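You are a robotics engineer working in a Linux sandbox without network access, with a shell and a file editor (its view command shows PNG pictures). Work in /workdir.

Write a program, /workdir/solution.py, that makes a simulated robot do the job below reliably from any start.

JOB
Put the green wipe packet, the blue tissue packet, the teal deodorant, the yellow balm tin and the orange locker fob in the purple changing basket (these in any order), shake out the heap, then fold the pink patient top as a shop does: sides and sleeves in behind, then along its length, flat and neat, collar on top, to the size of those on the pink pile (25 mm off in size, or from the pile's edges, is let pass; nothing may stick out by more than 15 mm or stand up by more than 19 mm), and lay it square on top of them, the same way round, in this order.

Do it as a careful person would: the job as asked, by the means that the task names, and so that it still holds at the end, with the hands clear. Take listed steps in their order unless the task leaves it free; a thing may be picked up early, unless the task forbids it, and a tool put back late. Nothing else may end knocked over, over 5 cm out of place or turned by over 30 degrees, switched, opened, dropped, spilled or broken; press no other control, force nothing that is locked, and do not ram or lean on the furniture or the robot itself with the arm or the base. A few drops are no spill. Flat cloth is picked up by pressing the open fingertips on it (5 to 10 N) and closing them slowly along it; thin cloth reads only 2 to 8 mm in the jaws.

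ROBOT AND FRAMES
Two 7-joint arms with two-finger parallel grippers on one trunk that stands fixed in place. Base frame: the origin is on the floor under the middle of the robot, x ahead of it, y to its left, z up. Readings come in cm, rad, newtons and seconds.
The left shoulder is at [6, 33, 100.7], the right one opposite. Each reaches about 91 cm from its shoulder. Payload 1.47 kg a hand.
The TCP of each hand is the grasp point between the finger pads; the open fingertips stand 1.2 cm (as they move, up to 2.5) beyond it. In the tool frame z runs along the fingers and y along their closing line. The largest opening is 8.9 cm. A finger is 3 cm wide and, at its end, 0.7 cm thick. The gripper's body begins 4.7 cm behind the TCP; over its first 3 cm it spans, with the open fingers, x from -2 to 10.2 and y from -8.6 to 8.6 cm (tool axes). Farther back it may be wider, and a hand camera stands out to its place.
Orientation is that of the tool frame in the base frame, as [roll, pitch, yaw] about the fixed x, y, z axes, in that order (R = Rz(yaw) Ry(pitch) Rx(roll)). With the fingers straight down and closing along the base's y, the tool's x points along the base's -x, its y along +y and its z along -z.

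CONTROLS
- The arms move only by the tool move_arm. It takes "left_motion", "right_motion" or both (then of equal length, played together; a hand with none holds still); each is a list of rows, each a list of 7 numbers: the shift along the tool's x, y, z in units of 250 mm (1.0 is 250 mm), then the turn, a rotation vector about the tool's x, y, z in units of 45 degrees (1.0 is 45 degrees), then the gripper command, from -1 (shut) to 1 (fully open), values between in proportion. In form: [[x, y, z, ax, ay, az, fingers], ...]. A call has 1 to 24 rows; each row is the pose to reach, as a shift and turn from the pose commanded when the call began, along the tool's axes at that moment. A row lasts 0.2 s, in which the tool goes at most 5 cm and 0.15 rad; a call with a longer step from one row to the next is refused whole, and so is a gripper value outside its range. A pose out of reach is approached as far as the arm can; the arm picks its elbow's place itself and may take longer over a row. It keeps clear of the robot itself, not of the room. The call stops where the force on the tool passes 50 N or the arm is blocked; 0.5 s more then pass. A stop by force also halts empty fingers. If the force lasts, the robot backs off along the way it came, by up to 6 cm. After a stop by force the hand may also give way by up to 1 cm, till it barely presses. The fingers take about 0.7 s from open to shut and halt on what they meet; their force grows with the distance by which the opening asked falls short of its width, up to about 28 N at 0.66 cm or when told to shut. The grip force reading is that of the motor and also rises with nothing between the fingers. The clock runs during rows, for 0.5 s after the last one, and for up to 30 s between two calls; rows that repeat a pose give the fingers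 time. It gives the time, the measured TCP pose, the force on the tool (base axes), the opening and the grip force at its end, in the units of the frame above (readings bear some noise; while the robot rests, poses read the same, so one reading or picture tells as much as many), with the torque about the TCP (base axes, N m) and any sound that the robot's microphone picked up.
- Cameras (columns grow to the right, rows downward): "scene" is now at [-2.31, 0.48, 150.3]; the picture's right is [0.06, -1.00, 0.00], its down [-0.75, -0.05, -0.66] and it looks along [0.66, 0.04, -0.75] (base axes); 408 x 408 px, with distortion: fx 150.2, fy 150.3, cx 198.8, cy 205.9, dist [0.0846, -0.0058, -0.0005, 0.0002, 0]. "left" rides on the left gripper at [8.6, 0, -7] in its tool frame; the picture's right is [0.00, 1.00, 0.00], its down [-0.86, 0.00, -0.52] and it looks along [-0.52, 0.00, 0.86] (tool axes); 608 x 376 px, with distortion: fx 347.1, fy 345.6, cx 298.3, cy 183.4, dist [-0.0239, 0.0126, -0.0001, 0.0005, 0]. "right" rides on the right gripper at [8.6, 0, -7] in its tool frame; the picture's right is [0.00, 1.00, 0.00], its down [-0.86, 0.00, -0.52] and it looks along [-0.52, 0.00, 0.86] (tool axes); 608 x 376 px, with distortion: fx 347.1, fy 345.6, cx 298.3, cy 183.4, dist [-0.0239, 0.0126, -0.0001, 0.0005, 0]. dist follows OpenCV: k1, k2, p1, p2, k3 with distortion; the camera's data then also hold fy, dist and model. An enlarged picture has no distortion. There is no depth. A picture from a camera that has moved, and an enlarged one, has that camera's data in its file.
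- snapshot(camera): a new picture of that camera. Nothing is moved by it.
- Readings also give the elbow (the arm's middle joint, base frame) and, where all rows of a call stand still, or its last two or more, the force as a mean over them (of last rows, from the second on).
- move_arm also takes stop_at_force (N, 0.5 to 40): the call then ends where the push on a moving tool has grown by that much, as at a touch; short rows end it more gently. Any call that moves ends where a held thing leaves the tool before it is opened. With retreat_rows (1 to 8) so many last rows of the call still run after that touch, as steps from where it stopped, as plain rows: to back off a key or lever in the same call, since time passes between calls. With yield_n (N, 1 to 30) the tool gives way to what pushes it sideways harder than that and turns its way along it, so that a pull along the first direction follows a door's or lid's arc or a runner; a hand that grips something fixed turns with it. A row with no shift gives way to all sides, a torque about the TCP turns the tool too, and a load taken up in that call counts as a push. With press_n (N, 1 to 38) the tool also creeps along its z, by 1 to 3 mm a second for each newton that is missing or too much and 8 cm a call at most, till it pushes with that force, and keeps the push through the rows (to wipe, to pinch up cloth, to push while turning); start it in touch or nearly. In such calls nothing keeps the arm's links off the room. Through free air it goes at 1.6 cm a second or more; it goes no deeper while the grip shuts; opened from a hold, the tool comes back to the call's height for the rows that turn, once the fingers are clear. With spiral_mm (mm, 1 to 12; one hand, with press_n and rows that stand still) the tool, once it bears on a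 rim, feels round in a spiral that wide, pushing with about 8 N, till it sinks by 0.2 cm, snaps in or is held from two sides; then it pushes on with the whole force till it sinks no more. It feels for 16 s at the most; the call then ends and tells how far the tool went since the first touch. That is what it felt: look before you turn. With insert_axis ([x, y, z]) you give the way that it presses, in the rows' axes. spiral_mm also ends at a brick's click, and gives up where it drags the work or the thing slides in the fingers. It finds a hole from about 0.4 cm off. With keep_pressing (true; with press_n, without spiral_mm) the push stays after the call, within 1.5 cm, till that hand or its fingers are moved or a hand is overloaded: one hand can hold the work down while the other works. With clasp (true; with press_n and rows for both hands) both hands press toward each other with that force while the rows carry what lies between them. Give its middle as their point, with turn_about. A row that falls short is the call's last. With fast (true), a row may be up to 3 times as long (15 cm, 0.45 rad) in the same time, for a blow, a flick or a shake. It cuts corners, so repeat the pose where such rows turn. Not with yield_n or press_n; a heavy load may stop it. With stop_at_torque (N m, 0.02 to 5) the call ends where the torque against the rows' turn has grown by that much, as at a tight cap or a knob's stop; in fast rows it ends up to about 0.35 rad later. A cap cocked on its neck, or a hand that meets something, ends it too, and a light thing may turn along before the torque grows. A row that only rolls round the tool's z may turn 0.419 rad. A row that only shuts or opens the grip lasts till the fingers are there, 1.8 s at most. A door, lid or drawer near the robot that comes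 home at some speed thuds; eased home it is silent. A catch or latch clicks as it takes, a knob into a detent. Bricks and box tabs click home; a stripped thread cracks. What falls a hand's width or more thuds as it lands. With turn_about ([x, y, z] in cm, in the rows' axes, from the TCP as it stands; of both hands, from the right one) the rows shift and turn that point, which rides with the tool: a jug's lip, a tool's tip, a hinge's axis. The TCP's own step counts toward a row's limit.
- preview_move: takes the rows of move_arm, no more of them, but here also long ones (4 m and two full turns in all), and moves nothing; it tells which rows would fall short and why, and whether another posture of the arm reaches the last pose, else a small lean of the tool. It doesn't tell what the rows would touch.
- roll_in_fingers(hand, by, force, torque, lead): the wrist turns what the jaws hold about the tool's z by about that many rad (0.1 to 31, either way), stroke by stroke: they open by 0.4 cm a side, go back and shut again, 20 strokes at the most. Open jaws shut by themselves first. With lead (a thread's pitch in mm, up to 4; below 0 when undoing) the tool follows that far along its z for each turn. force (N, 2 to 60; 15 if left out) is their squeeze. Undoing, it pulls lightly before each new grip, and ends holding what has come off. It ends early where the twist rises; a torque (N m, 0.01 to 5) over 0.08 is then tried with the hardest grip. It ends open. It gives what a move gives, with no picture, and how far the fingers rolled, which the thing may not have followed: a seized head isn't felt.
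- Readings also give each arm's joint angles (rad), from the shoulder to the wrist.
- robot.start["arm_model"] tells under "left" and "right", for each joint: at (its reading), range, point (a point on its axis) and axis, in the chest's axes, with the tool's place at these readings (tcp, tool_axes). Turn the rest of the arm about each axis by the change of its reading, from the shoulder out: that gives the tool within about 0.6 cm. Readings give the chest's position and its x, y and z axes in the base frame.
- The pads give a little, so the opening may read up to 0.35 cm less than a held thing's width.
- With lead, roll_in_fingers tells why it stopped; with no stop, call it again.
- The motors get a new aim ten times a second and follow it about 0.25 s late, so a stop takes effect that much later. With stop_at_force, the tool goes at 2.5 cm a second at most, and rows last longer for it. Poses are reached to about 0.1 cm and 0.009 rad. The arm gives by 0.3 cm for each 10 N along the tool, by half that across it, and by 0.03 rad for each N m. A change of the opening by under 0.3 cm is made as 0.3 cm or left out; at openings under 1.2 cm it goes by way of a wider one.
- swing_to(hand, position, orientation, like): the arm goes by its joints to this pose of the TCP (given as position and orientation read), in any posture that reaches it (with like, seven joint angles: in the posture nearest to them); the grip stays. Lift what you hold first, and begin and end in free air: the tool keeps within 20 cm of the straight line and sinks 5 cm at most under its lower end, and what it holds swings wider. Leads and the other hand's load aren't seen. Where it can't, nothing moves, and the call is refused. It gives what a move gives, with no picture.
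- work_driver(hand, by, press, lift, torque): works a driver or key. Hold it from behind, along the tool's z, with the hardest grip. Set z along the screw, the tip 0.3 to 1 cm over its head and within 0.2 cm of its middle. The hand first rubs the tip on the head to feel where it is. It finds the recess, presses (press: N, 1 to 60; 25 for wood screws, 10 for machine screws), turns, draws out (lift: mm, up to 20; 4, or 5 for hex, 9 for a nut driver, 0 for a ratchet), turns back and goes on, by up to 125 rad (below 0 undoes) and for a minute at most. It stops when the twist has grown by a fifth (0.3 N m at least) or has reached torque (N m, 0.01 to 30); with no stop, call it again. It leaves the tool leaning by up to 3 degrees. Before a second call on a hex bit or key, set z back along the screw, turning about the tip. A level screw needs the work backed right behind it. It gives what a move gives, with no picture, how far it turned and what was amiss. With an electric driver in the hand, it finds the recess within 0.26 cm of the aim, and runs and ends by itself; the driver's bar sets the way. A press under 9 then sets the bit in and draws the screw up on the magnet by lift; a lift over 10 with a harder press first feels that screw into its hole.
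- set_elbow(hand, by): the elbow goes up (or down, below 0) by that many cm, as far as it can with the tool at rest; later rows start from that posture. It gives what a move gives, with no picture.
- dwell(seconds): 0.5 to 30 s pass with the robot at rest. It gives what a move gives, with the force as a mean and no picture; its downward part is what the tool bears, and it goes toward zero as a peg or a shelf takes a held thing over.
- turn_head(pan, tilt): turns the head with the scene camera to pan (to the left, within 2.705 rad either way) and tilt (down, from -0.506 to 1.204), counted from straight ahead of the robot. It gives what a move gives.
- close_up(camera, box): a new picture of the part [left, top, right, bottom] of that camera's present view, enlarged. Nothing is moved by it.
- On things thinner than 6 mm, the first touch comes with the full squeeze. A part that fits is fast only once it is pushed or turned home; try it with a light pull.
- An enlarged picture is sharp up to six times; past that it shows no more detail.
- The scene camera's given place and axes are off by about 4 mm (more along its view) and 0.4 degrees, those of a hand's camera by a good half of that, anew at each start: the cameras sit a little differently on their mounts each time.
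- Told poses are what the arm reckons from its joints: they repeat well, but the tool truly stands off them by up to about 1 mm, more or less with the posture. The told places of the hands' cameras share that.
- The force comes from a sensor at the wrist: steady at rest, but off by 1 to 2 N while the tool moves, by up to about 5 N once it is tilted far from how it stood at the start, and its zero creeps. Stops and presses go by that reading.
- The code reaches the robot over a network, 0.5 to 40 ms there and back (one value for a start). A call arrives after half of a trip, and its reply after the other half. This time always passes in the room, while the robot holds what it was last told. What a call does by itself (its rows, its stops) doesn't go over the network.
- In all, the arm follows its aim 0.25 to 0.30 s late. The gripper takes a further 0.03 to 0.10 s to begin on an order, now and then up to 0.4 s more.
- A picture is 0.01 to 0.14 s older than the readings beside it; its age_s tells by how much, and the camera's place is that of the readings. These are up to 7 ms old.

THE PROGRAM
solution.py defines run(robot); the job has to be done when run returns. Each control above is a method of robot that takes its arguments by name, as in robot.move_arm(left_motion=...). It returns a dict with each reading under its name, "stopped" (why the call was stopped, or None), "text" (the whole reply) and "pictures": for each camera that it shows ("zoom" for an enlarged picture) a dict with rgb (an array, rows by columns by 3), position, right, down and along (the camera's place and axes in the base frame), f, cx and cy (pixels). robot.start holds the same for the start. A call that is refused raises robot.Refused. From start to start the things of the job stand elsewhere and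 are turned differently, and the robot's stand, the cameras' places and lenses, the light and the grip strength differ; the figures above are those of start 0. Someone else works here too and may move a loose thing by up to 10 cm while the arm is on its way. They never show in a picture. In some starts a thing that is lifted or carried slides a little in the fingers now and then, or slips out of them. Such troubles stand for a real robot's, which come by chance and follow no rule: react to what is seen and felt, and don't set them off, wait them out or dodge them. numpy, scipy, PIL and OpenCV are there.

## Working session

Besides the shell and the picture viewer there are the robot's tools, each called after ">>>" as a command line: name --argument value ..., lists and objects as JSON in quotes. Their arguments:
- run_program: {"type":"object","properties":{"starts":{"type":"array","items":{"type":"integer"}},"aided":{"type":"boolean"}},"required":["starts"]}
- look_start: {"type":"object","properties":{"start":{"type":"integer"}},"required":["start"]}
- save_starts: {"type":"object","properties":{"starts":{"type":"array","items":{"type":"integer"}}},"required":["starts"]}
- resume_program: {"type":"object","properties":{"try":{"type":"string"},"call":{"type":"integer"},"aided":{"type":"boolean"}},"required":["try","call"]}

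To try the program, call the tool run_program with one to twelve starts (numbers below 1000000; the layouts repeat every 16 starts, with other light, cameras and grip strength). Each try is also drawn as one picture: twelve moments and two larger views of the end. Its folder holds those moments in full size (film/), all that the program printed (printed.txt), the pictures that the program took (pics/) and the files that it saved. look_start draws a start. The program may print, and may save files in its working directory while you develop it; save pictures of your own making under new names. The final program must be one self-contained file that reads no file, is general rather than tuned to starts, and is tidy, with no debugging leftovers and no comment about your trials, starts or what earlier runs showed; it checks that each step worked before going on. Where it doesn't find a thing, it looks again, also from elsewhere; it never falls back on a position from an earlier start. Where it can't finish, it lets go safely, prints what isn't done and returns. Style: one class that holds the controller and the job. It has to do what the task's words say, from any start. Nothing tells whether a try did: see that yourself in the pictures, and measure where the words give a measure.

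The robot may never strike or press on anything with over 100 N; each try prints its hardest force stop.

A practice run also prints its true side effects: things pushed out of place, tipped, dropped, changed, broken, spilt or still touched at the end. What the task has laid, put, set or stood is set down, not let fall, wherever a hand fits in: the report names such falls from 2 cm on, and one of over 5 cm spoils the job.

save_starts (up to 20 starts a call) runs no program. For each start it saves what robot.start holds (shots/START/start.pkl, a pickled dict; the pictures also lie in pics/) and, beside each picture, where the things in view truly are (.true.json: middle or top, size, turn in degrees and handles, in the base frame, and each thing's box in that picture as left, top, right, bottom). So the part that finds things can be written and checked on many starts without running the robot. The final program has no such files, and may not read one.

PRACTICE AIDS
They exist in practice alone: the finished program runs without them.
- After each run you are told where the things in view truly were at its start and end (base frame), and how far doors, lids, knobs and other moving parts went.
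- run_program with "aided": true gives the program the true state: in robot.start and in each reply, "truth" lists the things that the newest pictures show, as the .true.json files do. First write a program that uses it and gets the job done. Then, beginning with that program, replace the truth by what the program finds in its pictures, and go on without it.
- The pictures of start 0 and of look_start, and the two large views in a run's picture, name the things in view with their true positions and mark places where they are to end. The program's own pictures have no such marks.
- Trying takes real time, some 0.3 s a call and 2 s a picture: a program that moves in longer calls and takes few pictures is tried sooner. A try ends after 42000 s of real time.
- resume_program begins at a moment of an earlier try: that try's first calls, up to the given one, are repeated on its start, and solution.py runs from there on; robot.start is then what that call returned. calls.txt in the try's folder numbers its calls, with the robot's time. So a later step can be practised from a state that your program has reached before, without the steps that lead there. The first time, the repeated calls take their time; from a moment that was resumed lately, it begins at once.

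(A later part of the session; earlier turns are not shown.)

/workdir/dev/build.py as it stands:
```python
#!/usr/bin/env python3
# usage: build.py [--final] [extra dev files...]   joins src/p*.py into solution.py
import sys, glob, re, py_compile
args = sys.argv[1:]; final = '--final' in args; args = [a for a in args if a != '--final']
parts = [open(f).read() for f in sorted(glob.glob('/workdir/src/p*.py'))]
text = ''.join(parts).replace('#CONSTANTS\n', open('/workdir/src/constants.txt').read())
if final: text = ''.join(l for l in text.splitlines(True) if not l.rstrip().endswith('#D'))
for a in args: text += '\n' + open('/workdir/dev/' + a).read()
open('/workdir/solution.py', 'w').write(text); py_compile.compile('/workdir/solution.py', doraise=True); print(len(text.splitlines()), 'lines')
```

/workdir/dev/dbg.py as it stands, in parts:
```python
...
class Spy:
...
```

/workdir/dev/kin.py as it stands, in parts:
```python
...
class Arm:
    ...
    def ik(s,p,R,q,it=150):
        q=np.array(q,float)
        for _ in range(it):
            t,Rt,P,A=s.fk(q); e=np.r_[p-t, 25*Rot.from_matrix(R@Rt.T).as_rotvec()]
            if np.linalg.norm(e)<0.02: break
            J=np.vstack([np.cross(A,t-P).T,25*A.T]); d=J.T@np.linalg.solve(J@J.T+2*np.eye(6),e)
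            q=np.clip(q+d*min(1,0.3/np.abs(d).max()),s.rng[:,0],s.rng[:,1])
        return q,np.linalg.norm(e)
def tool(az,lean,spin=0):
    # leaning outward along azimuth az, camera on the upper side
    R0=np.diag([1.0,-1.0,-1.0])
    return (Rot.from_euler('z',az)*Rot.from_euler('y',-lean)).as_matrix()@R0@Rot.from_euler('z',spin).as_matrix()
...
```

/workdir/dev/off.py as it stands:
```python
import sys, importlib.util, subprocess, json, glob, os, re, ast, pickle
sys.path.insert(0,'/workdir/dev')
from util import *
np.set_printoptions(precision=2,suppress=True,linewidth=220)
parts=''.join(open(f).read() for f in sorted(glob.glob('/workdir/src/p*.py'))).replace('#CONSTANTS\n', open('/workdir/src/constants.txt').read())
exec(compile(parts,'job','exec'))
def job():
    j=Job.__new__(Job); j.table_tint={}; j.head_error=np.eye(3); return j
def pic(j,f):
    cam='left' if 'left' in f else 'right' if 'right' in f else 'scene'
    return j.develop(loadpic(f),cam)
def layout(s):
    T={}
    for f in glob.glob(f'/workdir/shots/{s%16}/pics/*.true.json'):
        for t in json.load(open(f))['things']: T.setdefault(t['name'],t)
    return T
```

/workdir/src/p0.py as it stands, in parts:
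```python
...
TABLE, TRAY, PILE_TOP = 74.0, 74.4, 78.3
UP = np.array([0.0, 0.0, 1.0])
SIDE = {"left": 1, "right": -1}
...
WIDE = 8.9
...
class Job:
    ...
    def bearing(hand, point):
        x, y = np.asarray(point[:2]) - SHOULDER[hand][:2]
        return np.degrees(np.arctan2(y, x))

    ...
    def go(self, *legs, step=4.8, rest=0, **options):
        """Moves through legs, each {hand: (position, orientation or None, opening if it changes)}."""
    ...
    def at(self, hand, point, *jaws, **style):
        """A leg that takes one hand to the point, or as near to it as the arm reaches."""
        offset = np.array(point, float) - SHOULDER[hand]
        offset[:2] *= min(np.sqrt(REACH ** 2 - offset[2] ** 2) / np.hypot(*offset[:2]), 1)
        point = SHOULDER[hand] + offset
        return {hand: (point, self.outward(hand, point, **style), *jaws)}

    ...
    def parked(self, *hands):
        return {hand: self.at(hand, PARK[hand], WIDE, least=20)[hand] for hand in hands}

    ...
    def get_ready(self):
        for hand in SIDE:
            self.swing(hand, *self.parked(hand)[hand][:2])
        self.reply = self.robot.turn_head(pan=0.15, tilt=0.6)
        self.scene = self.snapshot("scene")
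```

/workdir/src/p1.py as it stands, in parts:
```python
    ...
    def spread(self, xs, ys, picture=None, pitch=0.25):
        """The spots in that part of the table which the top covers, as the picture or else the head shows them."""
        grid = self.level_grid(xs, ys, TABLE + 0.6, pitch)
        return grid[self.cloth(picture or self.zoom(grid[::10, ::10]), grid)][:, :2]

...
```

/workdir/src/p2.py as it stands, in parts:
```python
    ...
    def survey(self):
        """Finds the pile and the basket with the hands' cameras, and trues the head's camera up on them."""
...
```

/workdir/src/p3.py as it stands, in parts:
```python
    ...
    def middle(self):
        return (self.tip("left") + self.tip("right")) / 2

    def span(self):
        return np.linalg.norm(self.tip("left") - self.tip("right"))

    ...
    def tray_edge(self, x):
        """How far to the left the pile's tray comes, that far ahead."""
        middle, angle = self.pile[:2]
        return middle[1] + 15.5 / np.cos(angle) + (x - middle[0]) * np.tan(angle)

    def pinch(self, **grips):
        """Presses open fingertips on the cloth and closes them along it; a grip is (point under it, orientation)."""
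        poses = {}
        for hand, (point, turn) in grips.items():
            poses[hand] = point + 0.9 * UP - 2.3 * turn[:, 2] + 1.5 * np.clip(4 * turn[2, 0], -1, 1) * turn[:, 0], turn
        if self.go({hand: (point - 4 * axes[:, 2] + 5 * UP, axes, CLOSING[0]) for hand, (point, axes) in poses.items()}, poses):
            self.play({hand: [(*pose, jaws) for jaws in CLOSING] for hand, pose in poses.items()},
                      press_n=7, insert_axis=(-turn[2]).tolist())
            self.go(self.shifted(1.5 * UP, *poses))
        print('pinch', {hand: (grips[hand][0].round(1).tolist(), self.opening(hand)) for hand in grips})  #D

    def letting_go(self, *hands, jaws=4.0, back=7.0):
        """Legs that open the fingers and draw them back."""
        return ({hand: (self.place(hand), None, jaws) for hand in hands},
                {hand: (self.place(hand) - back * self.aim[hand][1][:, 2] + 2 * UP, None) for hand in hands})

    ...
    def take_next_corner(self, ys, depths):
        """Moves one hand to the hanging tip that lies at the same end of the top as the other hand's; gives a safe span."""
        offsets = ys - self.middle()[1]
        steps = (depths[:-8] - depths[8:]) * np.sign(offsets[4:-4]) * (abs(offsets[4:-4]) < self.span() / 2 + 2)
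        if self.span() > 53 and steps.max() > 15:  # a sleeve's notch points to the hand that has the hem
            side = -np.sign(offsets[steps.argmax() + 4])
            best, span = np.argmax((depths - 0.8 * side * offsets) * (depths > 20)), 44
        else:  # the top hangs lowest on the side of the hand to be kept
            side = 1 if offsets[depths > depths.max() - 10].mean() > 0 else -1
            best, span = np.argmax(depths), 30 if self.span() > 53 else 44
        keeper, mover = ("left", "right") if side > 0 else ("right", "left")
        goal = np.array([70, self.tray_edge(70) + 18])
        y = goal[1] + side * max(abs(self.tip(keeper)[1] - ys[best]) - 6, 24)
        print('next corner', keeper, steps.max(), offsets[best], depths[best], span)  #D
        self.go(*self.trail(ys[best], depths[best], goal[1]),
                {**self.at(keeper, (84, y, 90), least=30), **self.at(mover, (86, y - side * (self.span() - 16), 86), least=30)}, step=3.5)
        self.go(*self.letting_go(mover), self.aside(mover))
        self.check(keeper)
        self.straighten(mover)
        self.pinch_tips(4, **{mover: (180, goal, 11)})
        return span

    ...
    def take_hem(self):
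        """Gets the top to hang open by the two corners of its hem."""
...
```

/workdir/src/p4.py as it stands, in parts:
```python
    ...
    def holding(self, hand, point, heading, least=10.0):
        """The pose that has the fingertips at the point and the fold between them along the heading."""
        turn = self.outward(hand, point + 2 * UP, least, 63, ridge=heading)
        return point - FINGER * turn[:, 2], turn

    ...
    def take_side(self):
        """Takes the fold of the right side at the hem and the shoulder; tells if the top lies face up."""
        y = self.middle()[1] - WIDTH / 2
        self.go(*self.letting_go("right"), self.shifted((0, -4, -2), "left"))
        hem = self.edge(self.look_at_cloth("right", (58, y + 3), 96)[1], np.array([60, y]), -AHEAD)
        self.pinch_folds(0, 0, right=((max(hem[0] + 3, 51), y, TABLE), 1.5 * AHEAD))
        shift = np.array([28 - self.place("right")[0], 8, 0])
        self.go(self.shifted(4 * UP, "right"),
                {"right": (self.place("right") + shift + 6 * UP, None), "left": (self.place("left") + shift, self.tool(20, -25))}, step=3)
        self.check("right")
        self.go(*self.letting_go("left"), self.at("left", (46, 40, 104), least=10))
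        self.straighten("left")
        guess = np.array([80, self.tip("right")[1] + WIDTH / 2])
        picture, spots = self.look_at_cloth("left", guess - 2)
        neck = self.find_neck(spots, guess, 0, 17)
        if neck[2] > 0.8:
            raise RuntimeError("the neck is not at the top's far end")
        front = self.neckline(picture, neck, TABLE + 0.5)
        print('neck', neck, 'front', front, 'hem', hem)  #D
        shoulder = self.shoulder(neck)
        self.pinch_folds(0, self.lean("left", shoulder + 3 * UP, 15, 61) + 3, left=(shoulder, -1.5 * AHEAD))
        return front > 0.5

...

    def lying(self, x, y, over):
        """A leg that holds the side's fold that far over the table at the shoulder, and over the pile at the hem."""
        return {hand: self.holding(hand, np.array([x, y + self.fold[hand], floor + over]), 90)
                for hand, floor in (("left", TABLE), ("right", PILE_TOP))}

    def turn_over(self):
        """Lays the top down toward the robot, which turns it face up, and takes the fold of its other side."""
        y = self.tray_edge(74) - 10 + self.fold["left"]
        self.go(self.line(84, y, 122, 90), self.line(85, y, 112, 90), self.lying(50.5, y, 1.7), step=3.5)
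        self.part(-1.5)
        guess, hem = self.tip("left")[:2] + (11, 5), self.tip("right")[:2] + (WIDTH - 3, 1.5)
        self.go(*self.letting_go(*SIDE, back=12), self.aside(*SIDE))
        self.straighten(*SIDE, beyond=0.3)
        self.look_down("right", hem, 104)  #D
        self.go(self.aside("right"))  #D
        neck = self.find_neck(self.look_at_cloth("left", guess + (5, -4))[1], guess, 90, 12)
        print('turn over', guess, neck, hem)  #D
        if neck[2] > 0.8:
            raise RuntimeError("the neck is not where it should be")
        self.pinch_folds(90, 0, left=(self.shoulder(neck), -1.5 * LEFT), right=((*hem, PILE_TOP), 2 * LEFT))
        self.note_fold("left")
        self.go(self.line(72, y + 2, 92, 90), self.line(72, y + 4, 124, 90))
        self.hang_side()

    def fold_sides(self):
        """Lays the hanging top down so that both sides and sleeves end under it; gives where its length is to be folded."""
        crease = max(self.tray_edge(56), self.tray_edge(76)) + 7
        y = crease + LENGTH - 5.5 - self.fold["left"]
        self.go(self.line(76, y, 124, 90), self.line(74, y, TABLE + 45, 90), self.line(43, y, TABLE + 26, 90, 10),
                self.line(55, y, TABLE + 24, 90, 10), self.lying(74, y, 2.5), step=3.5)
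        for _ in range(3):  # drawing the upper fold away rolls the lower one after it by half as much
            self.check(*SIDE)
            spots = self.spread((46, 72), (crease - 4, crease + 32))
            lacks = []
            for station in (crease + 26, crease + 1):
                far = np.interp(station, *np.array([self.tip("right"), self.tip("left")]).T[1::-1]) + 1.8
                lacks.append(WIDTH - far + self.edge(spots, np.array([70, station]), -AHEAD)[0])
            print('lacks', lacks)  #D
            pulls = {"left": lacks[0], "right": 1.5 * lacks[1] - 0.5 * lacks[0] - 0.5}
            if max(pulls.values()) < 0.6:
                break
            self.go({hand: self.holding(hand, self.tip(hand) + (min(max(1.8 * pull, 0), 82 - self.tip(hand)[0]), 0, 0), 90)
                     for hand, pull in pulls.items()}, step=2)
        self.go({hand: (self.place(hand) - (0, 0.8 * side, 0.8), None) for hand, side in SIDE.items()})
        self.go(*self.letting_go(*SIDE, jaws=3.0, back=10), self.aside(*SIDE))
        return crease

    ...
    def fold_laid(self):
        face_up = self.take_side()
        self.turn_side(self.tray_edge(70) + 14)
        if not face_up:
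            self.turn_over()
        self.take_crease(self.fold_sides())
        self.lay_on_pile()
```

```bash
cd /workdir; sed -i 's|(abs(offsets\[4:-4\]) < self.span() / 2 + 2)|(abs(offsets[4:-4]) < self.span() / 2 - 4)|' src/p3.py; sed -i 's/if neck\[2\] > 0.8:/if neck[2] > 0.7:/' src/p4.py
cat > dev/dry.py <<'E'
class Dry(Job):
    """perception faked"""
    face = True; taut = 60
    def zoom(s, p): np.reshape(p, (-1, 3)); return None
    def look_at_cloth(s, hand, spot, height=102):
        way = np.radians(s.bearing(hand, spot))
        s.go(s.at(hand, (spot[0] - 5 * np.cos(way), spot[1] - 5 * np.sin(way), height), WIDE, least=27))
        return None, s.spread((spot[0] - 22, spot[0] + 22), (spot[1] - 30, spot[1] + 30), None, 0.2)
    def cloth(s, picture, grid):
        x, y, z = np.moveaxis(grid, 2, 0)
        if np.ptp(z) > 1: return z > z.max() - np.interp(y - s.middle()[1], *s.profile, left=0, right=0) if s.both else z > z.max() - 66
        import inspect; who = [f.function for f in inspect.stack(0)[1:6]]; e = s.tray_edge(60); c = max(s.tray_edge(56), s.tray_edge(76)) + 7
        boxes = dict(flip=((68, 90), (s.tray_edge(70) + 4.5, s.tray_edge(70) + 49.5)), take_next_corner=((68, 90), (e + 14, e + 24)), hand_over=((68, 90), (e + 8, e + 25)), take_diagonal=((70, 90), (2, 22)),
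                     lay_out=((52, 110), (e - 4, e + 44)), take_side=((50.5, 110), (e - 4, e + 44)), turn_over=((50, 90), (e - 10, e + 50)),
                     fold_sides=((51.5, 81), (e, c + 36.3)), take_crease=((s.strip, s.strip + 27.6), (e, c + 36.3)))
        (a, b), (c, d) = boxes[[w for w in who if w in boxes][0]]
        return (x > a) & (x < b) & (y > c) & (y < d)
    def hanging(s, *hands):
        s.both = len(hands) == 2; return Job.hanging(s, *hands)
    def find_neck(s, spots, guess, heading, half): return np.array(guess, float) + (1, 0), np.radians(heading), 0.1
    def neckline(s, *a): return 0.9 if s.face else 0.2
    def force(s, hand): return np.array([0, -SIDE[hand] * max(s.span() - s.taut, 0) * 1.2, 0])
    def holds(s, hand): return s.jaws[hand] == 0
    def script(s, mirror, strip=52.5):
        s.strip = strip; m = lambda y, d: (np.array(y)[::mirror] * mirror, np.array(d)[::mirror])
        N = m([-34, -5, 15, 17, 19, 34], [0, 38, 39, 36, 16, 0]); C = m([-31, -7, 31], [0, 30, 0]); D = m([-24, -8, 4, 10, 22], [25, 50, 62, 50, 40])
        S = m([-32, -23, -22, 22, 23, 32], [0, 10, 45, 45, 10, 0]); H = m([-22, 22], [58, 58])
        holds = iter([(N, 69), (S, 62), (H, 39)] if s.face else [(C, 62), (D, 44), (S, 62), (H, 39)])
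        base = s.hold_up
        def hold_up(span):
            s.profile, s.taut = next(holds); return base(span)
        s.hold_up = hold_up
        s.take_hem(); s.lay_out(); s.taut = 54; s.fold_laid()
E
cat > dev/fake.py <<'E'
# dry run of the cloth stages against a robot that only keeps poses; checks row limits and reach
exec(open('/workdir/dev/off.py').read()); exec(open('/workdir/dev/dry.py').read())
from kin import Arm
class Fake:
    class Refused(Exception): pass
    def __init__(s):
        s.P={'left':(np.array([42,58,108.]),Job.tool(35,20)),'right':(np.array([42,-52,108.]),Job.tool(-28,20))}; s.o={'left':8.9,'right':8.9}; s.t=0; s.by={}
        s.arm={h:Arm(h) for h in s.P}; s.q={h:s.arm[h].ik(*s.P[h],[0,-.3,0,2.2,0,.8,0],500)[0] for h in s.P}; s.start=s.read()
    def read(s):
        r={'stopped':None,'text':''}
        for h,(p,R) in s.P.items():
            r[h+'_position']=p; r[h+'_orientation']=Rotation.from_matrix(R).as_euler('xyz'); r[h+'_opening']=max(s.o[h],0.4); r[h+'_joint angles']=s.q[h]
        return r
    def swing_to(s,hand,position,orientation,like):
        s.P[hand]=np.array(position),Rotation.from_euler('xyz',orientation).as_matrix(); s.q[hand]=s.arm[hand].ik(*s.P[hand],like,500)[0]; return s.read()
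    def set_elbow(s,hand,by): return s.read()
    def snapshot(s,camera): return None
    def move_arm(s,fast=False,**kw):
        import inspect; who=[f.function for f in inspect.stack(0)[1:7] if f.function not in('play','go','<module>')][:2]
        for h in s.P:
            rows=kw.get(h+'_motion')
            if rows is None: continue
            assert len(rows)<=24; p0,R0=s.P[h]; worst=0
            for row in rows:
                p=p0+R0@np.array(row[:3])*25; R=R0@Rotation.from_rotvec(np.array(row[3:6])*np.pi/4).as_matrix(); k=3 if fast else 1
                a,b=np.linalg.norm(p-s.P[h][0]),Rotation.from_matrix(s.P[h][1].T@R).magnitude()
                if a>5*k or b>0.15*k: print('REFUSED',who,h,a,b)
                s.P[h]=(p,R); s.o[h]=(row[6]+1)/2*8.9
                s.q[h],e=s.arm[h].ik(p,R,s.q[h],60)
                if e>worst: worst,wp,wq=e,p,s.q[h]
            if worst>0.3: print('  short',who,h,round(worst,1),wp,wq)
            n=len(rows)
        if fast and who[0]!='shake': print('fast',who,n)
        s.t+=n*0.2+0.5; s.by[who[0]]=round(s.by.get(who[0],0)+n*0.2+0.5,1); return s.read()
if __name__=='__main__':
    import builtins; P=builtins.print
    def print(*a):
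        if a[0] in('REFUSED','  short','time','fast'): P(*a)
    for pile,face,mirror in (((72,-30,-3),False,1),((74,-18,9),True,1),((74,-29,-10),True,-1),((75,-23,12),False,-1)):
        P(pile,face); r=Fake(); j=Dry(r); j.snapshot=lambda c:None; j.pile=(np.array(pile[:2]),np.radians(pile[2])); j.basket=(np.array([65,j.tray_edge(65)+66]),0); j.face=face; j.script(mirror); P('time',r.t,r.by)
E
cd dev; time python3 fake.py
```

```text
(72, -30, -3) False
fast ['lay_out', 'script'] 13
fast ['lay_on_pile', 'fold_laid'] 8
time 229.09999999999994 {'take_diagonal': 1.5, 'pinch': 58.2, 'hang': 9.0, 'shake': 24.8, 'hand_over': 5.4, 'grip': 0.7, 'hold_up': 14.4, 'part': 21.7, 'take_next_corner': 16.2, 'flip': 6.8, 'lay_out': 5.5, 'take_side': 6.1, 'look_at_cloth': 6.8, 'turn_side': 4.5, 'turn_over': 12.4, 'look_down': 3.6, 'fold_sides': 12.5, 'take_crease': 4.6, 'lay_on_pile': 14.4}
(74, -18, 9) True
fast ['lay_out', 'script'] 13
fast ['lay_on_pile', 'fold_laid'] 8
time 179.70000000000002 {'take_diagonal': 1.5, 'pinch': 46.4, 'hang': 8.8, 'shake': 18.6, 'hand_over': 5.4, 'grip': 0.7, 'hold_up': 11.1, 'part': 16.8, 'take_next_corner': 8.2, 'flip': 7.0, 'lay_out': 5.7, 'take_side': 6.1, 'look_at_cloth': 5.3, 'turn_side': 4.5, 'fold_sides': 11.9, 'take_crease': 4.8, 'lay_on_pile': 14.4, 'look_down': 2.5}
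(74, -29, -10) True
fast ['lay_out', 'script'] 13
fast ['lay_on_pile', 'fold_laid'] 8
time 177.69999999999993 {'take_diagonal': 1.5, 'pinch': 46.0, 'hang': 9.0, 'shake': 18.6, 'hand_over': 5.4, 'grip': 0.7, 'hold_up': 10.7, 'part': 16.8, 'take_next_corner': 7.6, 'flip': 6.8, 'lay_out': 5.5, 'take_side': 6.1, 'look_at_cloth': 5.3, 'turn_side': 4.5, 'fold_sides': 12.1, 'take_crease': 4.6, 'lay_on_pile': 14.4, 'look_down': 2.1}
(75, -23, 12) False
fast ['lay_out', 'script'] 13
  short ['pinch', 'pinch_folds'] right 0.4 [ 75.1  -15.12  90.5 ] [ 0.25  1.17  0.04  0.4  -0.04  1.56 -1.31]
fast ['lay_on_pile', 'fold_laid'] 8
time 228.69999999999996 {'take_diagonal': 1.5, 'pinch': 57.8, 'hang': 9.0, 'shake': 24.8, 'hand_over': 5.4, 'grip': 0.7, 'hold_up': 14.4, 'part': 21.7, 'take_next_corner': 16.2, 'flip': 7.0, 'lay_out': 5.7, 'take_side': 6.1, 'look_at_cloth': 6.8, 'turn_side': 4.5, 'turn_over': 12.2, 'look_down': 3.8, 'fold_sides': 12.3, 'take_crease': 4.6, 'lay_on_pile': 14.2}
real	0m7.039s
user	0m6.926s
sys	0m0.120s
```

```bash
cd /workdir; python3 - <<'E'
p=open('src/p3.py').read()
p=p.replace("point - 4 * axes[:, 2] + 5 * UP","point - 3 * axes[:, 2] + 4 * UP")
open('src/p3.py','w').write(p)
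p=open('src/p4.py').read()
p=p.replace('''    def lying(self, x, y, over):
        """A leg that holds the side's fold that far over the table at the shoulder, and over the pile at the hem."""
        return {hand: self.holding(hand, np.array([x, y + self.fold[hand], floor + over]), 90)
                for hand, floor in (("left", TABLE), ("right", PILE_TOP))}
''','''    def lying(self, xs, y, over):
        """A leg that holds the side's fold that far over the table at the shoulder, and over the pile at the hem."""
        return {hand: self.holding(hand, np.array([x, y + self.fold[hand], floor + over]), 90)
                for hand, x, floor in zip(SIDE, xs, (TABLE, PILE_TOP))}
''')
p=p.replace("self.lying(50.5, y, 1.7)","self.lying((50.5, 48.5), y, 1.7)").replace("self.lying(74, y, 2.5)","self.lying((74, 74), y, 2.5)")
open('src/p4.py','w').write(p)
E
cat > dev/ghost.py <<'E'
def up(p): return np.array([p[0], p[1], p[2] + max(106 - p[2], 0) * 14 / 30])
def down(p): return np.array([p[0], p[1], p[2] if p[2] > 106 else (p[2] - 106 * 14 / 30) / (16 / 30)])
class Ghost(Dry):
    on = False
    def play(s, paths, **options):
        if not s.on: return Job.play(s, paths, **options)
        options.pop('press_n', None); options.pop('insert_axis', None)
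        s.aim = {h: (up(p), R) for h, (p, R) in s.aim.items()}
        try: return Job.play(s, {h: [(up(p), R, o) for p, R, o in rows] for h, rows in paths.items()}, **options)
        finally: s.aim = {h: (down(p), R) for h, (p, R) in s.aim.items()}
    def swing(s, hand, point, turn):
        if not s.on: return Job.swing(s, hand, point, turn)
        Job.swing(s, hand, up(point), turn); s.aim[hand] = down(s.aim[hand][0]), s.aim[hand][1]
    def snapshot(s, camera): return None
def run(robot):
    robot = Spy(robot); j = Job(robot); j.get_ready(); j.survey(); j.go(j.parked('left', 'right'))
    j.pinch(left=(np.array([67, 32, TABLE]), j.tool(0, 15)), right=(np.array([*j.pile[0], PILE_TOP]), j.tool(0, 15)))
    j.go(*j.letting_go('left', 'right'), j.parked('left', 'right'))
    j.__class__ = Ghost; j.on = True
    for name in ('hang', 'hand_over', 'hold_up', 'take_next_corner', 'flip', 'lay_out', 'take_side', 'turn_side', 'turn_over', 'fold_sides', 'take_crease', 'lay_on_pile'):
        def wrap(f, name=name):
            def g(*a):
                print('==', name); return f(*a)
            return g
        setattr(j, name, wrap(getattr(j, name)))
    y, a = j.pile[0][1], np.degrees(j.pile[1]); j.face = y < -30 or y > -20
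    j.script(1 if a > 0 else -1, 51.5 if j.face else 54)
E
python3 dev/build.py dbg.py dry.py ghost.py
```

```text
976 lines
```

>>> run_program --starts '[201,203,204,206]'

```text
start 201: the program crashed; ended at 190 s after 90 calls; force stops 0; side effects: none; picture: runs/017_start201/film.png
truly, at the start (base frame, cm): green wipe packet middle [56.3, 33.7, 75.4], turned -4.0 degrees; cubicle basket top [64.9, 53.2, 74.4], turned -61.0 degrees; blue tissue packet middle [55.9, 26.2, 75.5], turned -4.0 degrees; teal deodorant middle [55.4, 19.2, 77.5], turned -94.0 degrees; yellow balm tin middle [55.0, 12.8, 75.5], turned -94.0 degrees; orange locker fob middle [54.6, 6.4, 75.2], turned -94.0 degrees; pink patient top middle [80.2, 14.3, 78.4], its own corners (two of the hem, then the upper outer ends) [[70.8, 13.4, 74.4], [81.2, 16.1, 74.2], [72.1, 1.7, 75.2], [73.3, 20.2, 74.1]], the middle of its top edge [91.1, 11.1, 74.5], 12% lying open; toiletries tray middle [55.5, 20.2, 74.4], turned -94.0 degrees
truly, at the end (base frame, cm): green wipe packet middle [56.3, 33.7, 75.4], turned -4.0 degrees; cubicle basket top [64.9, 53.2, 74.4], turned -61.0 degrees; blue tissue packet middle [55.9, 26.2, 75.5], turned -4.0 degrees; teal deodorant middle [55.4, 19.2, 77.5], turned -94.0 degrees; yellow balm tin middle [55.0, 12.8, 75.5], turned -94.0 degrees; orange locker fob middle [54.6, 6.4, 75.2], turned -94.0 degrees; pink patient top middle [80.2, 14.3, 78.4], its own corners (two of the hem, then the upper outer ends) [[70.8, 13.4, 74.4], [81.2, 16.1, 74.2], [72.1, 1.7, 75.2], [73.3, 20.2, 74.1]], the middle of its top edge [91.1, 11.1, 74.5], 12% lying open; toiletries tray middle [55.5, 20.2, 74.4], turned -94.0 degrees; folded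 pink top middle [72.4, -30.4, 77.3], turned -92.0 degrees; folded pink top middle [73.0, -30.9, 75.4], turned -95.0 degrees; linen tray middle [73.2, -30.8, 74.4], turned -93.0 degrees; purple changing basket middle [64.9, 53.2, 76.5], turned -61.0 degrees
Traceback (most recent call last):
  File "solution.py", line 976, in run
    j.script(1 if a > 0 else -1, 51.5 if j.face else 54)
    ~~~~~~~~^^^^^^^^^^^^^^^^^^^^^^^^^^^^^^^^^^^^^^^^^^^^
  File "solution.py", line 948, in script
    s.take_hem(); s.lay_out(); s.taut = 54; s.fold_laid()
                                            ~~~~~~~~~~~^^
  File "solution.py", line 864, in fold_laid
    face_up = self.take_side()
  File "solution.py", line 972, in g
    print('==', name); return f(*a)
                              ~^^^^
  File "solution.py", line 739, in take_side
    self.pinch_folds(0, 0, right=((max(hem[0] + 3, 51), y, TABLE), 1.5 * AHEAD))
    ~~~~~~~~~~~~~~~~^^^^^^^^^^^^^^^^^^^^^^^^^^^^^^^^^^^^^^^^^^^^^^^^^^^^^^^^^^^^
  File "solution.py", line 716, in pinch_folds
    raise RuntimeError("the top could not be pinched")
RuntimeError: the top could not be pinched

start 203: the program crashed; ended at 225 s after 101 calls; force stops 0; side effects: none; picture: runs/017_start203/film.png
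truly, at the start (base frame, cm): green wipe packet middle [54.7, 37.1, 75.4], turned 0.0 degrees; cubicle basket top [60.2, 58.8, 74.4], turned -96.0 degrees; blue tissue packet middle [54.7, 29.6, 75.5], turned 0.0 degrees; teal deodorant middle [54.8, 22.6, 77.5], turned -90.0 degrees; yellow balm tin middle [54.8, 16.2, 75.5], turned -90.0 degrees; orange locker fob middle [54.8, 9.8, 75.2], turned -90.0 degrees; pink patient top middle [80.2, 19.3, 78.4], its own corners (two of the hem, then the upper outer ends) [[70.8, 18.4, 74.4], [81.2, 21.1, 74.2], [72.1, 6.7, 75.2], [73.3, 25.2, 74.1]], the middle of its top edge [91.1, 16.1, 74.5], 12% lying open; toiletries tray middle [54.8, 23.6, 74.4], turned -90.0 degrees; folded pink top middle [74.9, -23.5, 77.3], turned -78.0 degrees; purple changing basket middle [60.2, 58.8, 76.5], turned -96.0 degrees; folded pink top middle [75.6, -23.9, 75.4], turned -81.0 degrees; linen tray middle [75.8, -23.8, 74.4], turned -79.0 degrees
truly, at the end (base frame, cm): green wipe packet middle [54.7, 37.1, 75.4], turned 0.0 degrees; cubicle basket top [60.2, 58.8, 74.4], turned -96.0 degrees; blue tissue packet middle [54.7, 29.6, 75.5], turned 0.0 degrees; teal deodorant middle [54.8, 22.6, 77.5], turned -90.0 degrees; yellow balm tin middle [54.8, 16.2, 75.5], turned -90.0 degrees; orange locker fob middle [54.8, 9.8, 75.2], turned -90.0 degrees; pink patient top middle [80.2, 19.3, 78.4], its own corners (two of the hem, then the upper outer ends) [[70.8, 18.4, 74.4], [81.2, 21.1, 74.2], [72.1, 6.7, 75.2], [73.3, 25.2, 74.1]], the middle of its top edge [91.1, 16.1, 74.5], 12% lying open; toiletries tray middle [54.8, 23.6, 74.4], turned -90.0 degrees; folded pink top middle [74.9, -23.5, 77.3], turned -78.0 degrees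; folded pink top middle [75.6, -23.9, 75.4], turned -81.0 degrees; linen tray middle [75.8, -23.8, 74.4], turned -79.0 degrees; purple changing basket middle [60.2, 58.8, 76.5], turned -96.0 degrees
Traceback (most recent call last):
  File "solution.py", line 976, in run
    j.script(1 if a > 0 else -1, 51.5 if j.face else 54)
    ~~~~~~~~^^^^^^^^^^^^^^^^^^^^^^^^^^^^^^^^^^^^^^^^^^^^
  File "solution.py", line 948, in script
    s.take_hem(); s.lay_out(); s.taut = 54; s.fold_laid()
                                            ~~~~~~~~~~~^^
  File "solution.py", line 864, in fold_laid
    face_up = self.take_side()
  File "solution.py", line 972, in g
    print('==', name); return f(*a)
                              ~^^^^
  File "solution.py", line 739, in take_side
    self.pinch_folds(0, 0, right=((max(hem[0] + 3, 51), y, TABLE), 1.5 * AHEAD))
    ~~~~~~~~~~~~~~~~^^^^^^^^^^^^^^^^^^^^^^^^^^^^^^^^^^^^^^^^^^^^^^^^^^^^^^^^^^^^
  File "solution.py", line 716, in pinch_folds
    raise RuntimeError("the top could not be pinched")
RuntimeError: the top could not be pinched

start 204: the program crashed; ended at 222 s after 102 calls; force stops 0; side effects: none; picture: runs/017_start204/film.png
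truly, at the start (base frame, cm): green wipe packet middle [57.3, 32.1, 75.4], turned 0.0 degrees; cubicle basket top [65.9, 52.0, 74.4], turned -114.0 degrees; blue tissue packet middle [57.3, 24.6, 75.5], turned 0.0 degrees; teal deodorant middle [57.2, 17.6, 77.5], turned -90.0 degrees; yellow balm tin middle [57.2, 11.2, 75.5], turned -90.0 degrees; orange locker fob middle [57.2, 4.8, 75.2], turned -90.0 degrees; pink patient top middle [80.2, 14.3, 78.4], its own corners (two of the hem, then the upper outer ends) [[70.8, 13.4, 74.4], [81.2, 16.1, 74.2], [72.1, 1.7, 75.2], [73.3, 20.2, 74.1]], the middle of its top edge [91.1, 11.1, 74.5], 12% lying open; toiletries tray middle [57.2, 18.6, 74.4], turned -90.0 degrees
truly, at the end (base frame, cm): green wipe packet middle [57.3, 32.1, 75.4], turned 0.0 degrees; cubicle basket top [65.9, 52.0, 74.4], turned -114.0 degrees; blue tissue packet middle [57.3, 24.6, 75.5], turned 0.0 degrees; teal deodorant middle [57.2, 17.6, 77.5], turned -90.0 degrees; yellow balm tin middle [57.2, 11.2, 75.5], turned -90.0 degrees; orange locker fob middle [57.2, 4.8, 75.2], turned -90.0 degrees; pink patient top middle [80.2, 14.3, 78.4], its own corners (two of the hem, then the upper outer ends) [[70.8, 13.4, 74.4], [81.2, 16.1, 74.2], [72.1, 1.7, 75.2], [73.3, 20.2, 74.1]], the middle of its top edge [91.1, 11.1, 74.5], 12% lying open; toiletries tray middle [57.2, 18.6, 74.4], turned -90.0 degrees; purple changing basket middle [65.9, 52.0, 76.5], turned -114.0 degrees; folded pink top middle [73.9, -28.8, 77.3], turned -100.0 degrees; folded pink top middle [74.4, -29.5, 75.4], turned -102.0 degrees; linen tray middle [74.6, -29.4, 74.4], turned -101.0 degrees
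Traceback (most recent call last):
  File "solution.py", line 976, in run
    j.script(1 if a > 0 else -1, 51.5 if j.face else 54)
    ~~~~~~~~^^^^^^^^^^^^^^^^^^^^^^^^^^^^^^^^^^^^^^^^^^^^
  File "solution.py", line 948, in script
    s.take_hem(); s.lay_out(); s.taut = 54; s.fold_laid()
                                            ~~~~~~~~~~~^^
  File "solution.py", line 864, in fold_laid
    face_up = self.take_side()
  File "solution.py", line 972, in g
    print('==', name); return f(*a)
                              ~^^^^
  File "solution.py", line 739, in take_side
    self.pinch_folds(0, 0, right=((max(hem[0] + 3, 51), y, TABLE), 1.5 * AHEAD))
    ~~~~~~~~~~~~~~~~^^^^^^^^^^^^^^^^^^^^^^^^^^^^^^^^^^^^^^^^^^^^^^^^^^^^^^^^^^^^
  File "solution.py", line 716, in pinch_folds
    raise RuntimeError("the top could not be pinched")
RuntimeError: the top could not be pinched

start 206: the program crashed; ended at 190 s after 89 calls; force stops 0; side effects: none; picture: runs/017_start206/film.png
truly, at the start (base frame, cm): green wipe packet middle [57.9, 41.5, 75.4], turned -3.0 degrees; cubicle basket top [63.6, 62.0, 74.4], turned -95.0 degrees; blue tissue packet middle [57.5, 34.1, 75.5], turned -3.0 degrees; teal deodorant middle [57.1, 27.1, 77.5], turned -93.0 degrees; yellow balm tin middle [56.8, 20.7, 75.5], turned -93.0 degrees; orange locker fob middle [56.4, 14.3, 75.2], turned -93.0 degrees; pink patient top middle [81.8, 19.8, 78.4], its own corners (two of the hem, then the upper outer ends) [[91.2, 20.6, 74.4], [80.8, 17.9, 74.2], [89.9, 32.3, 75.2], [88.7, 13.8, 74.1]], the middle of its top edge [70.9, 22.9, 74.5], 12% lying open; toiletries tray middle [57.2, 28.1, 74.4], turned -93.0 degrees; folded pink top middle [74.4, -18.3, 77.3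], turned -81.0 degrees; folded pink top middle [75.1, -18.7, 75.4], turned -83.0 degrees; linen tray middle [75.3, -18.6, 74.4], turned -82.0 degrees
truly, at the end (base frame, cm): green wipe packet middle [57.9, 41.5, 75.4], turned -3.0 degrees; cubicle basket top [63.6, 62.0, 74.4], turned -95.0 degrees; blue tissue packet middle [57.5, 34.1, 75.5], turned -3.0 degrees; teal deodorant middle [57.1, 27.1, 77.5], turned -93.0 degrees; yellow balm tin middle [56.8, 20.7, 75.5], turned -93.0 degrees; orange locker fob middle [56.4, 14.3, 75.2], turned -93.0 degrees; pink patient top middle [81.8, 19.8, 78.4], its own corners (two of the hem, then the upper outer ends) [[91.2, 20.6, 74.4], [80.8, 17.9, 74.2], [89.9, 32.3, 75.2], [88.7, 13.8, 74.1]], the middle of its top edge [70.9, 22.9, 74.5], 12% lying open; toiletries tray middle [57.2, 28.1, 74.4], turned -93.0 degrees; folded pink top middle [74.5, -18.3, 77.3], turned -81.0 degrees; folded pink top middle [75.2, -18.7, 75.4], turned -83.0 degrees; linen tray middle [75.3, -18.6, 74.4], turned -82.0 degrees; purple changing basket middle [63.6, 62.0, 76.5], turned -95.0 degrees
Traceback (most recent call last):
  File "solution.py", line 976, in run
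    j.script(1 if a > 0 else -1, 51.5 if j.face else 54)
    ~~~~~~~~^^^^^^^^^^^^^^^^^^^^^^^^^^^^^^^^^^^^^^^^^^^^
  File "solution.py", line 948, in script
    s.take_hem(); s.lay_out(); s.taut = 54; s.fold_laid()
                                            ~~~~~~~~~~~^^
  File "solution.py", line 864, in fold_laid
    face_up = self.take_side()
  File "solution.py", line 972, in g
    print('==', name); return f(*a)
                              ~^^^^
  File "solution.py", line 739, in take_side
    self.pinch_folds(0, 0, right=((max(hem[0] + 3, 51), y, TABLE), 1.5 * AHEAD))
    ~~~~~~~~~~~~~~~~^^^^^^^^^^^^^^^^^^^^^^^^^^^^^^^^^^^^^^^^^^^^^^^^^^^^^^^^^^^^
  File "solution.py", line 716, in pinch_folds
    raise RuntimeError("the top could not be pinched")
RuntimeError: the top could not be pinched
```

```bash
cd /workdir; sed 's/ TRUTH {[^}]*}//' runs/017_start204/log.txt | grep -E '^(#|==|refused)' | sed 's/ F \[[^]]*\]//g' | cut -c1-250 | tail -n +10 | grep -vE 'late -?0\.[0-3] ' | head -70; for s in 201 203 206; do echo $s; sed 's/ TRUTH {[^}]*}//' runs/017_start$s/log.txt | sed 's/ F \[[^]]*\]//g' | grep -E 'reach|stopped|refused|set_elbow|short' | cut -c1-330; grep -A5 '== lay_out' runs/017_start$s/log.txt | sed 's/ F \[[^]]*\]//g' | cut -c1-220; done
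```

```text
#10 16s move_arm t 15.8 late 0.8 | l [ 61.   49.4 100.1] o 8.88 j [-0.4  0.   0.1  2.1 -0.   0.6  0. ] 
#11 16s snapshot
#12 18s move_arm t 18.3 late 1.0 | l [ 42.1  58.  108. ] o 8.88 j [-0.6 -0.4 -0.   2.2 -0.   1.   0. ] | r [ 42. -52. 108.] o 8.88 j [-0.5 -0.5 -0.   2.3 -0.   1.  -0. ] 
#14 26s move_arm t 24.5 late 0.8 | l [67.8 31.8 76.7] o 0.0 j [-0.2  0.6  0.2  1.9 -0.3  0.4  0.2] | r [ 75.4 -28.6  80.6] o 0.0 j [-0.1  0.8  0.2  1.5 -0.3  0.7  0.2] 
#16 32s move_arm t 29.6 late 1.3 | l [ 42.  58. 108.] o 8.88 j [-0.6 -0.4 -0.   2.2 -0.   1.   0. ] | r [ 42. -52. 108.] o 8.88 j [-0.4 -0.5 -0.   2.3 -0.   1.   0. ] 
#17 34s move_arm t 32.3 late 1.2 | l [ 42.  58. 108.] o 8.88 j [-0.6 -0.4 -0.   2.2 -0.   1.   0. ] | r [ 41.9 -52.  107.9] o 8.88 j [-0.5 -0.5 -0.   2.3 -0.   1.   0. ] 
#19 41s move_arm t 39.5 late 1.5 | l [72.6 19.9 90.7] o 0.0 j [-0.1  0.7  0.4  1.4 -0.3  1.   0.2] 
== hang
#21 45s move_arm t 42.8 late 0.5 | l [ 70.    2.9 110. ] o 0.0 j [ 0.1  0.5  0.5  1.3 -0.3  0.9  0.1] 
== hand_over
#24 56s move_arm t 52.0 late 0.8 | l [ 83.3  15.5 124.6] o 0.0 j [-0.   0.6  0.4  0.9 -0.4  0.7  0.2] 
#26 64s move_arm t 59.6 late 1.5 | r [70.5  0.  90.7] o 0.0 j [ 0.3  0.9  0.4  1.  -0.3  1.1  0.1] 
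== hang
#28 70s move_arm t 63.5 late 0.8 | l [ 74.1  34.  108. ] o 0.0 j [-0.3  0.3  0.4  1.5 -0.2  0.8  0.1] | r [ 70.    4.  117.9] o 0.0 j [ 0.2  0.5  0.5  1.  -0.4  1.   0.2] 
#29 72s move_arm t 64.9 late 0.7 | l [ 74.1  34.  108. ] o 8.88 j [-0.3  0.3  0.4  1.5 -0.2  0.8  0.1] 
#30 76s move_arm t 68.0 late 0.8 | l [ 42.1  58.  108. ] o 8.88 j [-0.7 -0.4  0.1  2.2  0.1  1.  -0. ] | r [ 62.8  11.8 148.9] o 0.0 j [ 0.4  0.4  0.4  1.  -0.5  0.1  0.4] 
#31 80s move_arm t 72.3 late 1.2 | r [ 62.7  11.9 149. ] o 0.0 j [ 0.4  0.4  0.4  1.  -0.6  0.1  0.4] 
== hand_over
#32 84s move_arm t 75.4 late 0.4 | r [ 81.3  -3.  124.4] o 0.0 j [ 0.2  0.7  0.4  0.9 -0.4  0.6  0.2] 
#33 90s move_arm t 79.8 late 0.9 | l [70.7 12.7 90.8] o 5.96 j [-0.1  0.7  0.5  1.4 -0.4  1.   0.2] 
#34 93s move_arm t 82.6 late 0.5 | l [70.7 12.7 90.8] o 0.0 j [-0.1  0.7  0.5  1.4 -0.4  1.   0.2] 
== hold_up
== take_next_corner
#43 118s move_arm t 100.6 late 0.9 | l [84.  29.6 97.4] o 0.0 j [-0.2  0.8  0.4  1.1 -0.4  0.8  0.2] | r [ 85.6 -19.7  95.8] o 0.0 j [ 0.   0.9  0.3  1.  -0.3  0.7  0.1] 
#45 124s move_arm t 105.5 late 1.3 | r [ 52.1 -30.  104.9] o 5.99 j [-0.2 -0.2  0.2  2.1  0.1  1.1 -0. ] 
#46 128s move_arm t 109.4 late 1.0 | r [70.5  9.3 90.8] o 5.99 j [ 0.4  1.   0.4  0.9 -0.4  1.   0.2] 
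#47 131s move_arm t 112.1 late 0.4 | r [70.5  9.3 90.8] o 0.0 j [ 0.4  1.   0.4  0.9 -0.4  1.   0.2] 
== hold_up
#49 137s move_arm t 117.3 late 0.9 | l [ 62.   30.7 142. ] o 0.0 j [-0.5 -0.2  0.5  1.4  0.2  0.8 -0.1] | r [ 62.    0.8 141.9] o 0.0 j [ 0.1  0.2  0.5  1.  -0.2  0.9  0.1] 
#50 139s move_arm t 118.8 late 0.8 | l [ 62.   32.1 142. ] o 0.0 j [-0.5 -0.2  0.4  1.4  0.2  0.8 -0.1] | r [ 62.   -0.6 142. ] o 0.0 j [ 0.1  0.2  0.5  1.1 -0.1  0.9  0. ] 
== take_next_corner
#58 157s move_arm t 132.7 late 0.8 | l [86.  10.7 95.4] o 0.0 j [ 0.1  1.   0.4  0.9 -0.5  0.6  0.2] | r [ 84.  -18.1  97.5] o 0.0 j [ 0.   0.9  0.3  1.  -0.3  0.8  0.1] 
#59 162s move_arm t 137.3 late 1.3 | l [ 52.1  49.9 104.9] o 5.99 j [-0.7 -0.1  0.3  2.   0.   1.1 -0. ] 
#60 167s move_arm t 141.4 late 1.0 | l [70.5  8.7 90.8] o 5.99 j [-0.   0.8  0.6  1.3 -0.4  1.1  0.2] 
#61 170s move_arm t 144.1 late 0.4 | l [70.6  8.7 90.7] o 0.0 j [-0.   0.8  0.6  1.3 -0.4  1.1  0.2] 
== hold_up
#63 176s move_arm t 149.5 late 0.9 | l [ 62.   37.8 142. ] o 0.0 j [-0.6 -0.2  0.4  1.4  0.1  0.8 -0.1] | r [ 61.9  -6.2 142. ] o 0.0 j [-0.   0.1  0.5  1.2 -0.1  0.8  0. ] 
#65 179s move_arm t 151.9 late 0.8 | l [ 62.   40.5 142. ] o 0.0 j [-0.6 -0.2  0.4  1.4  0.2  0.8 -0.1] | r [ 61.9  -9.  142. ] o 0.0 j [-0.1  0.   0.5  1.2  0.1  0.8 -0.1] 
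== flip
#75 199s move_arm t 169.1 late 1.3 | l [ 62.1  46.8 105.9] o 5.99 j [-0.6  0.2  0.4  1.6 -0.1  1.2  0.1] | r [ 62. -17. 106.] o 5.99 j [-0.1  0.2  0.4  1.6 -0.1  1.2  0.1] 
#76 200s swing_to t 170.3 late 0.7 | l [ 62.1  46.9 106. ] o 5.99 j [-0.2  0.2  0.   1.6 -0.   1.2  0. ] 
#77 201s swing_to t 171.7 late 0.9 | r [ 62.  -17.1 106. ] o 5.99 j [ 0.3  0.2  0.   1.6 -0.   1.2  0. ] 
#78 203s move_arm t 174.6 late 0.8 | l [71.4 34.  90.8] o 5.99 j [-0.1  0.5  0.1  1.5 -0.1  0.9  0. ] | r [71.2 -4.7 90.7] o 5.99 j [ 0.4  0.8  0.1  1.1 -0.1  1.1  0. ] 
#79 206s move_arm t 178.4 late 1.5 | l [71.4 34.  90.8] o 0.0 j [-0.1  0.5  0.1  1.5 -0.1  0.9  0. ] | r [71.2 -4.7 90.7] o 0.0 j [ 0.4  0.8  0.1  1.1 -0.1  1.1  0. ] 
== hold_up
#81 212s move_arm t 183.3 late 0.8 | l [ 62.   33.8 142.1] o 0.0 j [-0.1 -0.2  0.1  1.4  0.   0.8 -0. ] | r [ 62.   -2.  141.9] o 0.0 j [ 0.4  0.1  0.1  1.1 -0.   0.9  0. ] 
#82 213s move_arm t 184.9 late 0.9 | l [ 61.9  35.1 142.1] o 0.0 j [-0.1 -0.2  0.1  1.4  0.1  0.8 -0.1] | r [ 62.   -3.4 141.9] o 0.0 j [ 0.4  0.1  0.1  1.1 -0.   0.9 -0. ] 
== lay_out
#87 225s move_arm t 194.3 late 0.4 | l [62.9 34.9 95.3] o 0.0 j [-0.1  0.2  0.1  1.9 -0.   0.9  0. ] | r [62.9 -5.3 95. ] o 0.0 j [ 0.4  0.4  0.1  1.6 -0.   1.   0. ] 
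== take_side
#89 228s move_arm t 197.6 late 0.5 | l [53.  26.9 92.2] o 0.0 j [-0.  -0.1  0.2  2.5 -0.   0.5  0.1] | r [ 50.8 -10.3  97.8] o 4.0 j [ 0.4 -0.1  0.1  2.3  0.   0.6 -0. ] 
#92 236s move_arm t 204.7 late 1.5 | r [53.6 -2.8 90.6] o 0.0 j [ 0.4  0.4  0.1  1.7 -0.1  1.   0.6] 
#94 238s move_arm t 207.0 late 0.4 | r [53.6 -2.8 94. ] o 5.99 j [ 0.4  0.3  0.1  1.7 -0.1  1.1  0.6] 
#96 243s move_arm t 212.0 late 1.5 | r [55.1 -2.7 90.6] o 0.0 j [ 0.4  0.4  0.1  1.7 -0.1  1.1  0.6] 
#98 246s move_arm t 214.3 late 0.5 | r [55.1 -2.7 94. ] o 5.99 j [ 0.4  0.4  0.1  1.6 -0.1  1.1  0.6] 
#100 251s move_arm t 219.2 late 1.3 | r [56.6 -2.7 90.6] o 0.0 j [ 0.4  0.5  0.1  1.6 -0.1  1.1  0.6] 
#102 254s move_arm t 221.5 late 0.4 | r [56.6 -2.7 94.1] o 5.99 j [ 0.4  0.4  0.1  1.6 -0.1  1.2  0.6] 
201
#15 28s move_arm t 24.8 late 0.2 | l [67.8 32.2 77.9] o 0.0 j [-0.2  0.6  0.2  1.9 -0.3  0.4  0.2] | r [ 73.2 -30.5  81.7] o 0.0 j [-0.1  0.7  0.2  1.6 -0.2  0.6  0.2] stopped in row 1 (right hand): the held thing left the tool; the commanded pose is now the measured one
== lay_out
#74 182s move_arm t 157.7 late 0.1 | l [ 62.   30.5 139.1] o 0.0 j [-0.1 -0.2  0.1  1.6  0.   0.7 -0. ] | r [ 62.   -9.6 139.1] o 0.0 j [ 0.3 -0.1  0.1  1.5  0.   0.7 -0. ] 
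#75 187s move_arm t 161.9 late 1.1 | l [62.9 30.7 95.4] o 0.0 j [-0.   0.2  0.1  1.9 -0.   0.9  0. ] | r [63.1 -9.7 95.3] o 0.0 j [ 0.3  0.4  0.1  1.6 -0.   1.   0. ] 
#76 190s move_arm t 164.0 late 0.8 | l [53.  26.1 93.2] o 0.0 j [ 0.  -0.1  0.1  2.4  0.   0.5 -0. ] | r [ 53.  -14.   93.2] o 0.0 j [ 0.3 -0.   0.1  2.3  0.   0.5 -0. ] 
laid out 109.9999999999998 2707.2000000000003 [np.float64(48.0), np.float64(48.0), np.float64(48.0), np.float64(48.0), np.float64(48.0), np.float64(48.0), np.float64(48.0)]
== take_side
203
#15 30s move_arm t 26.1 late 0.1 | l [67.5 32.  77.7] o 0.0 j [-0.2  0.6  0.2  1.9 -0.3  0.4  0.2] | r [ 76.  -23.7  81.6] o 0.0 j [-0.   0.8  0.3  1.4 -0.3  0.7  0.3] stopped in row 1 (right hand): the held thing left the tool; the commanded pose is now the measured one
== lay_out
#85 224s move_arm t 191.4 late 0.1 | l [ 61.9  34.1 139. ] o 0.0 j [-0.1 -0.2  0.1  1.6  0.   0.7 -0. ] | r [ 62.   -6.2 139. ] o 0.0 j [ 0.3 -0.   0.1  1.4  0.   0.7 -0. ] 
#86 229s move_arm t 195.6 late 1.1 | l [63.1 34.  95.5] o 0.0 j [-0.1  0.2  0.1  1.8 -0.   0.9  0. ] | r [63.1 -6.4 95.5] o 0.0 j [ 0.4  0.4  0.1  1.6 -0.   1.   0. ] 
#87 232s move_arm t 197.9 late 0.8 | l [53.  28.6 93.2] o 0.0 j [-0.1 -0.2  0.1  2.4  0.   0.5 -0. ] | r [ 53.  -11.8  93.3] o 0.0 j [ 0.3 -0.   0.1  2.3  0.   0.5 -0. ] 
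laid out 109.9999999999998 2707.2000000000003 [np.float64(48.0), np.float64(48.0), np.float64(48.0), np.float64(48.0), np.float64(48.0), np.float64(48.0), np.float64(48.0)]
== take_side
206
#15 31s move_arm t 27.7 late 0.2 | l [67.8 32.  77.8] o 0.0 j [-0.2  0.6  0.2  1.9 -0.3  0.4  0.2] | r [ 75.2 -18.   81.4] o 0.0 j [ 0.   0.8  0.3  1.4 -0.4  0.8  0.5] stopped in row 1 (right hand): the held thing left the tool; the commanded pose is now the measured one
== lay_out
#73 186s move_arm t 159.3 late 0.2 | l [ 61.9  40.7 138.9] o 0.0 j [-0.4 -0.2  0.3  1.6  0.1  0.7 -0.1] | r [ 62.    0.4 138.9] o 0.0 j [ 0.4  0.1  0.1  1.3 -0.   0.7  0. ] 
#74 190s move_arm t 162.9 late 0.5 | l [62.9 40.7 95.1] o 0.0 j [-0.5  0.2  0.4  1.8 -0.1  0.9  0.1] | r [62.9  0.4 94.9] o 0.0 j [ 0.5  0.5  0.1  1.4 -0.1  1.   0. ] 
#75 192s move_arm t 164.5 late 0.1 | l [53.  35.4 93.1] o 0.0 j [-0.4 -0.2  0.4  2.4  0.1  0.5 -0.1] | r [53.  -4.9 93.1] o 0.0 j [ 0.4  0.1  0.1  2.2 -0.   0.5  0. ] 
laid out 109.9999999999998 2707.2000000000003 [np.float64(48.0), np.float64(48.0), np.float64(48.0), np.float64(48.0), np.float64(48.0), np.float64(48.0), np.float64(48.0)]
== take_side
```

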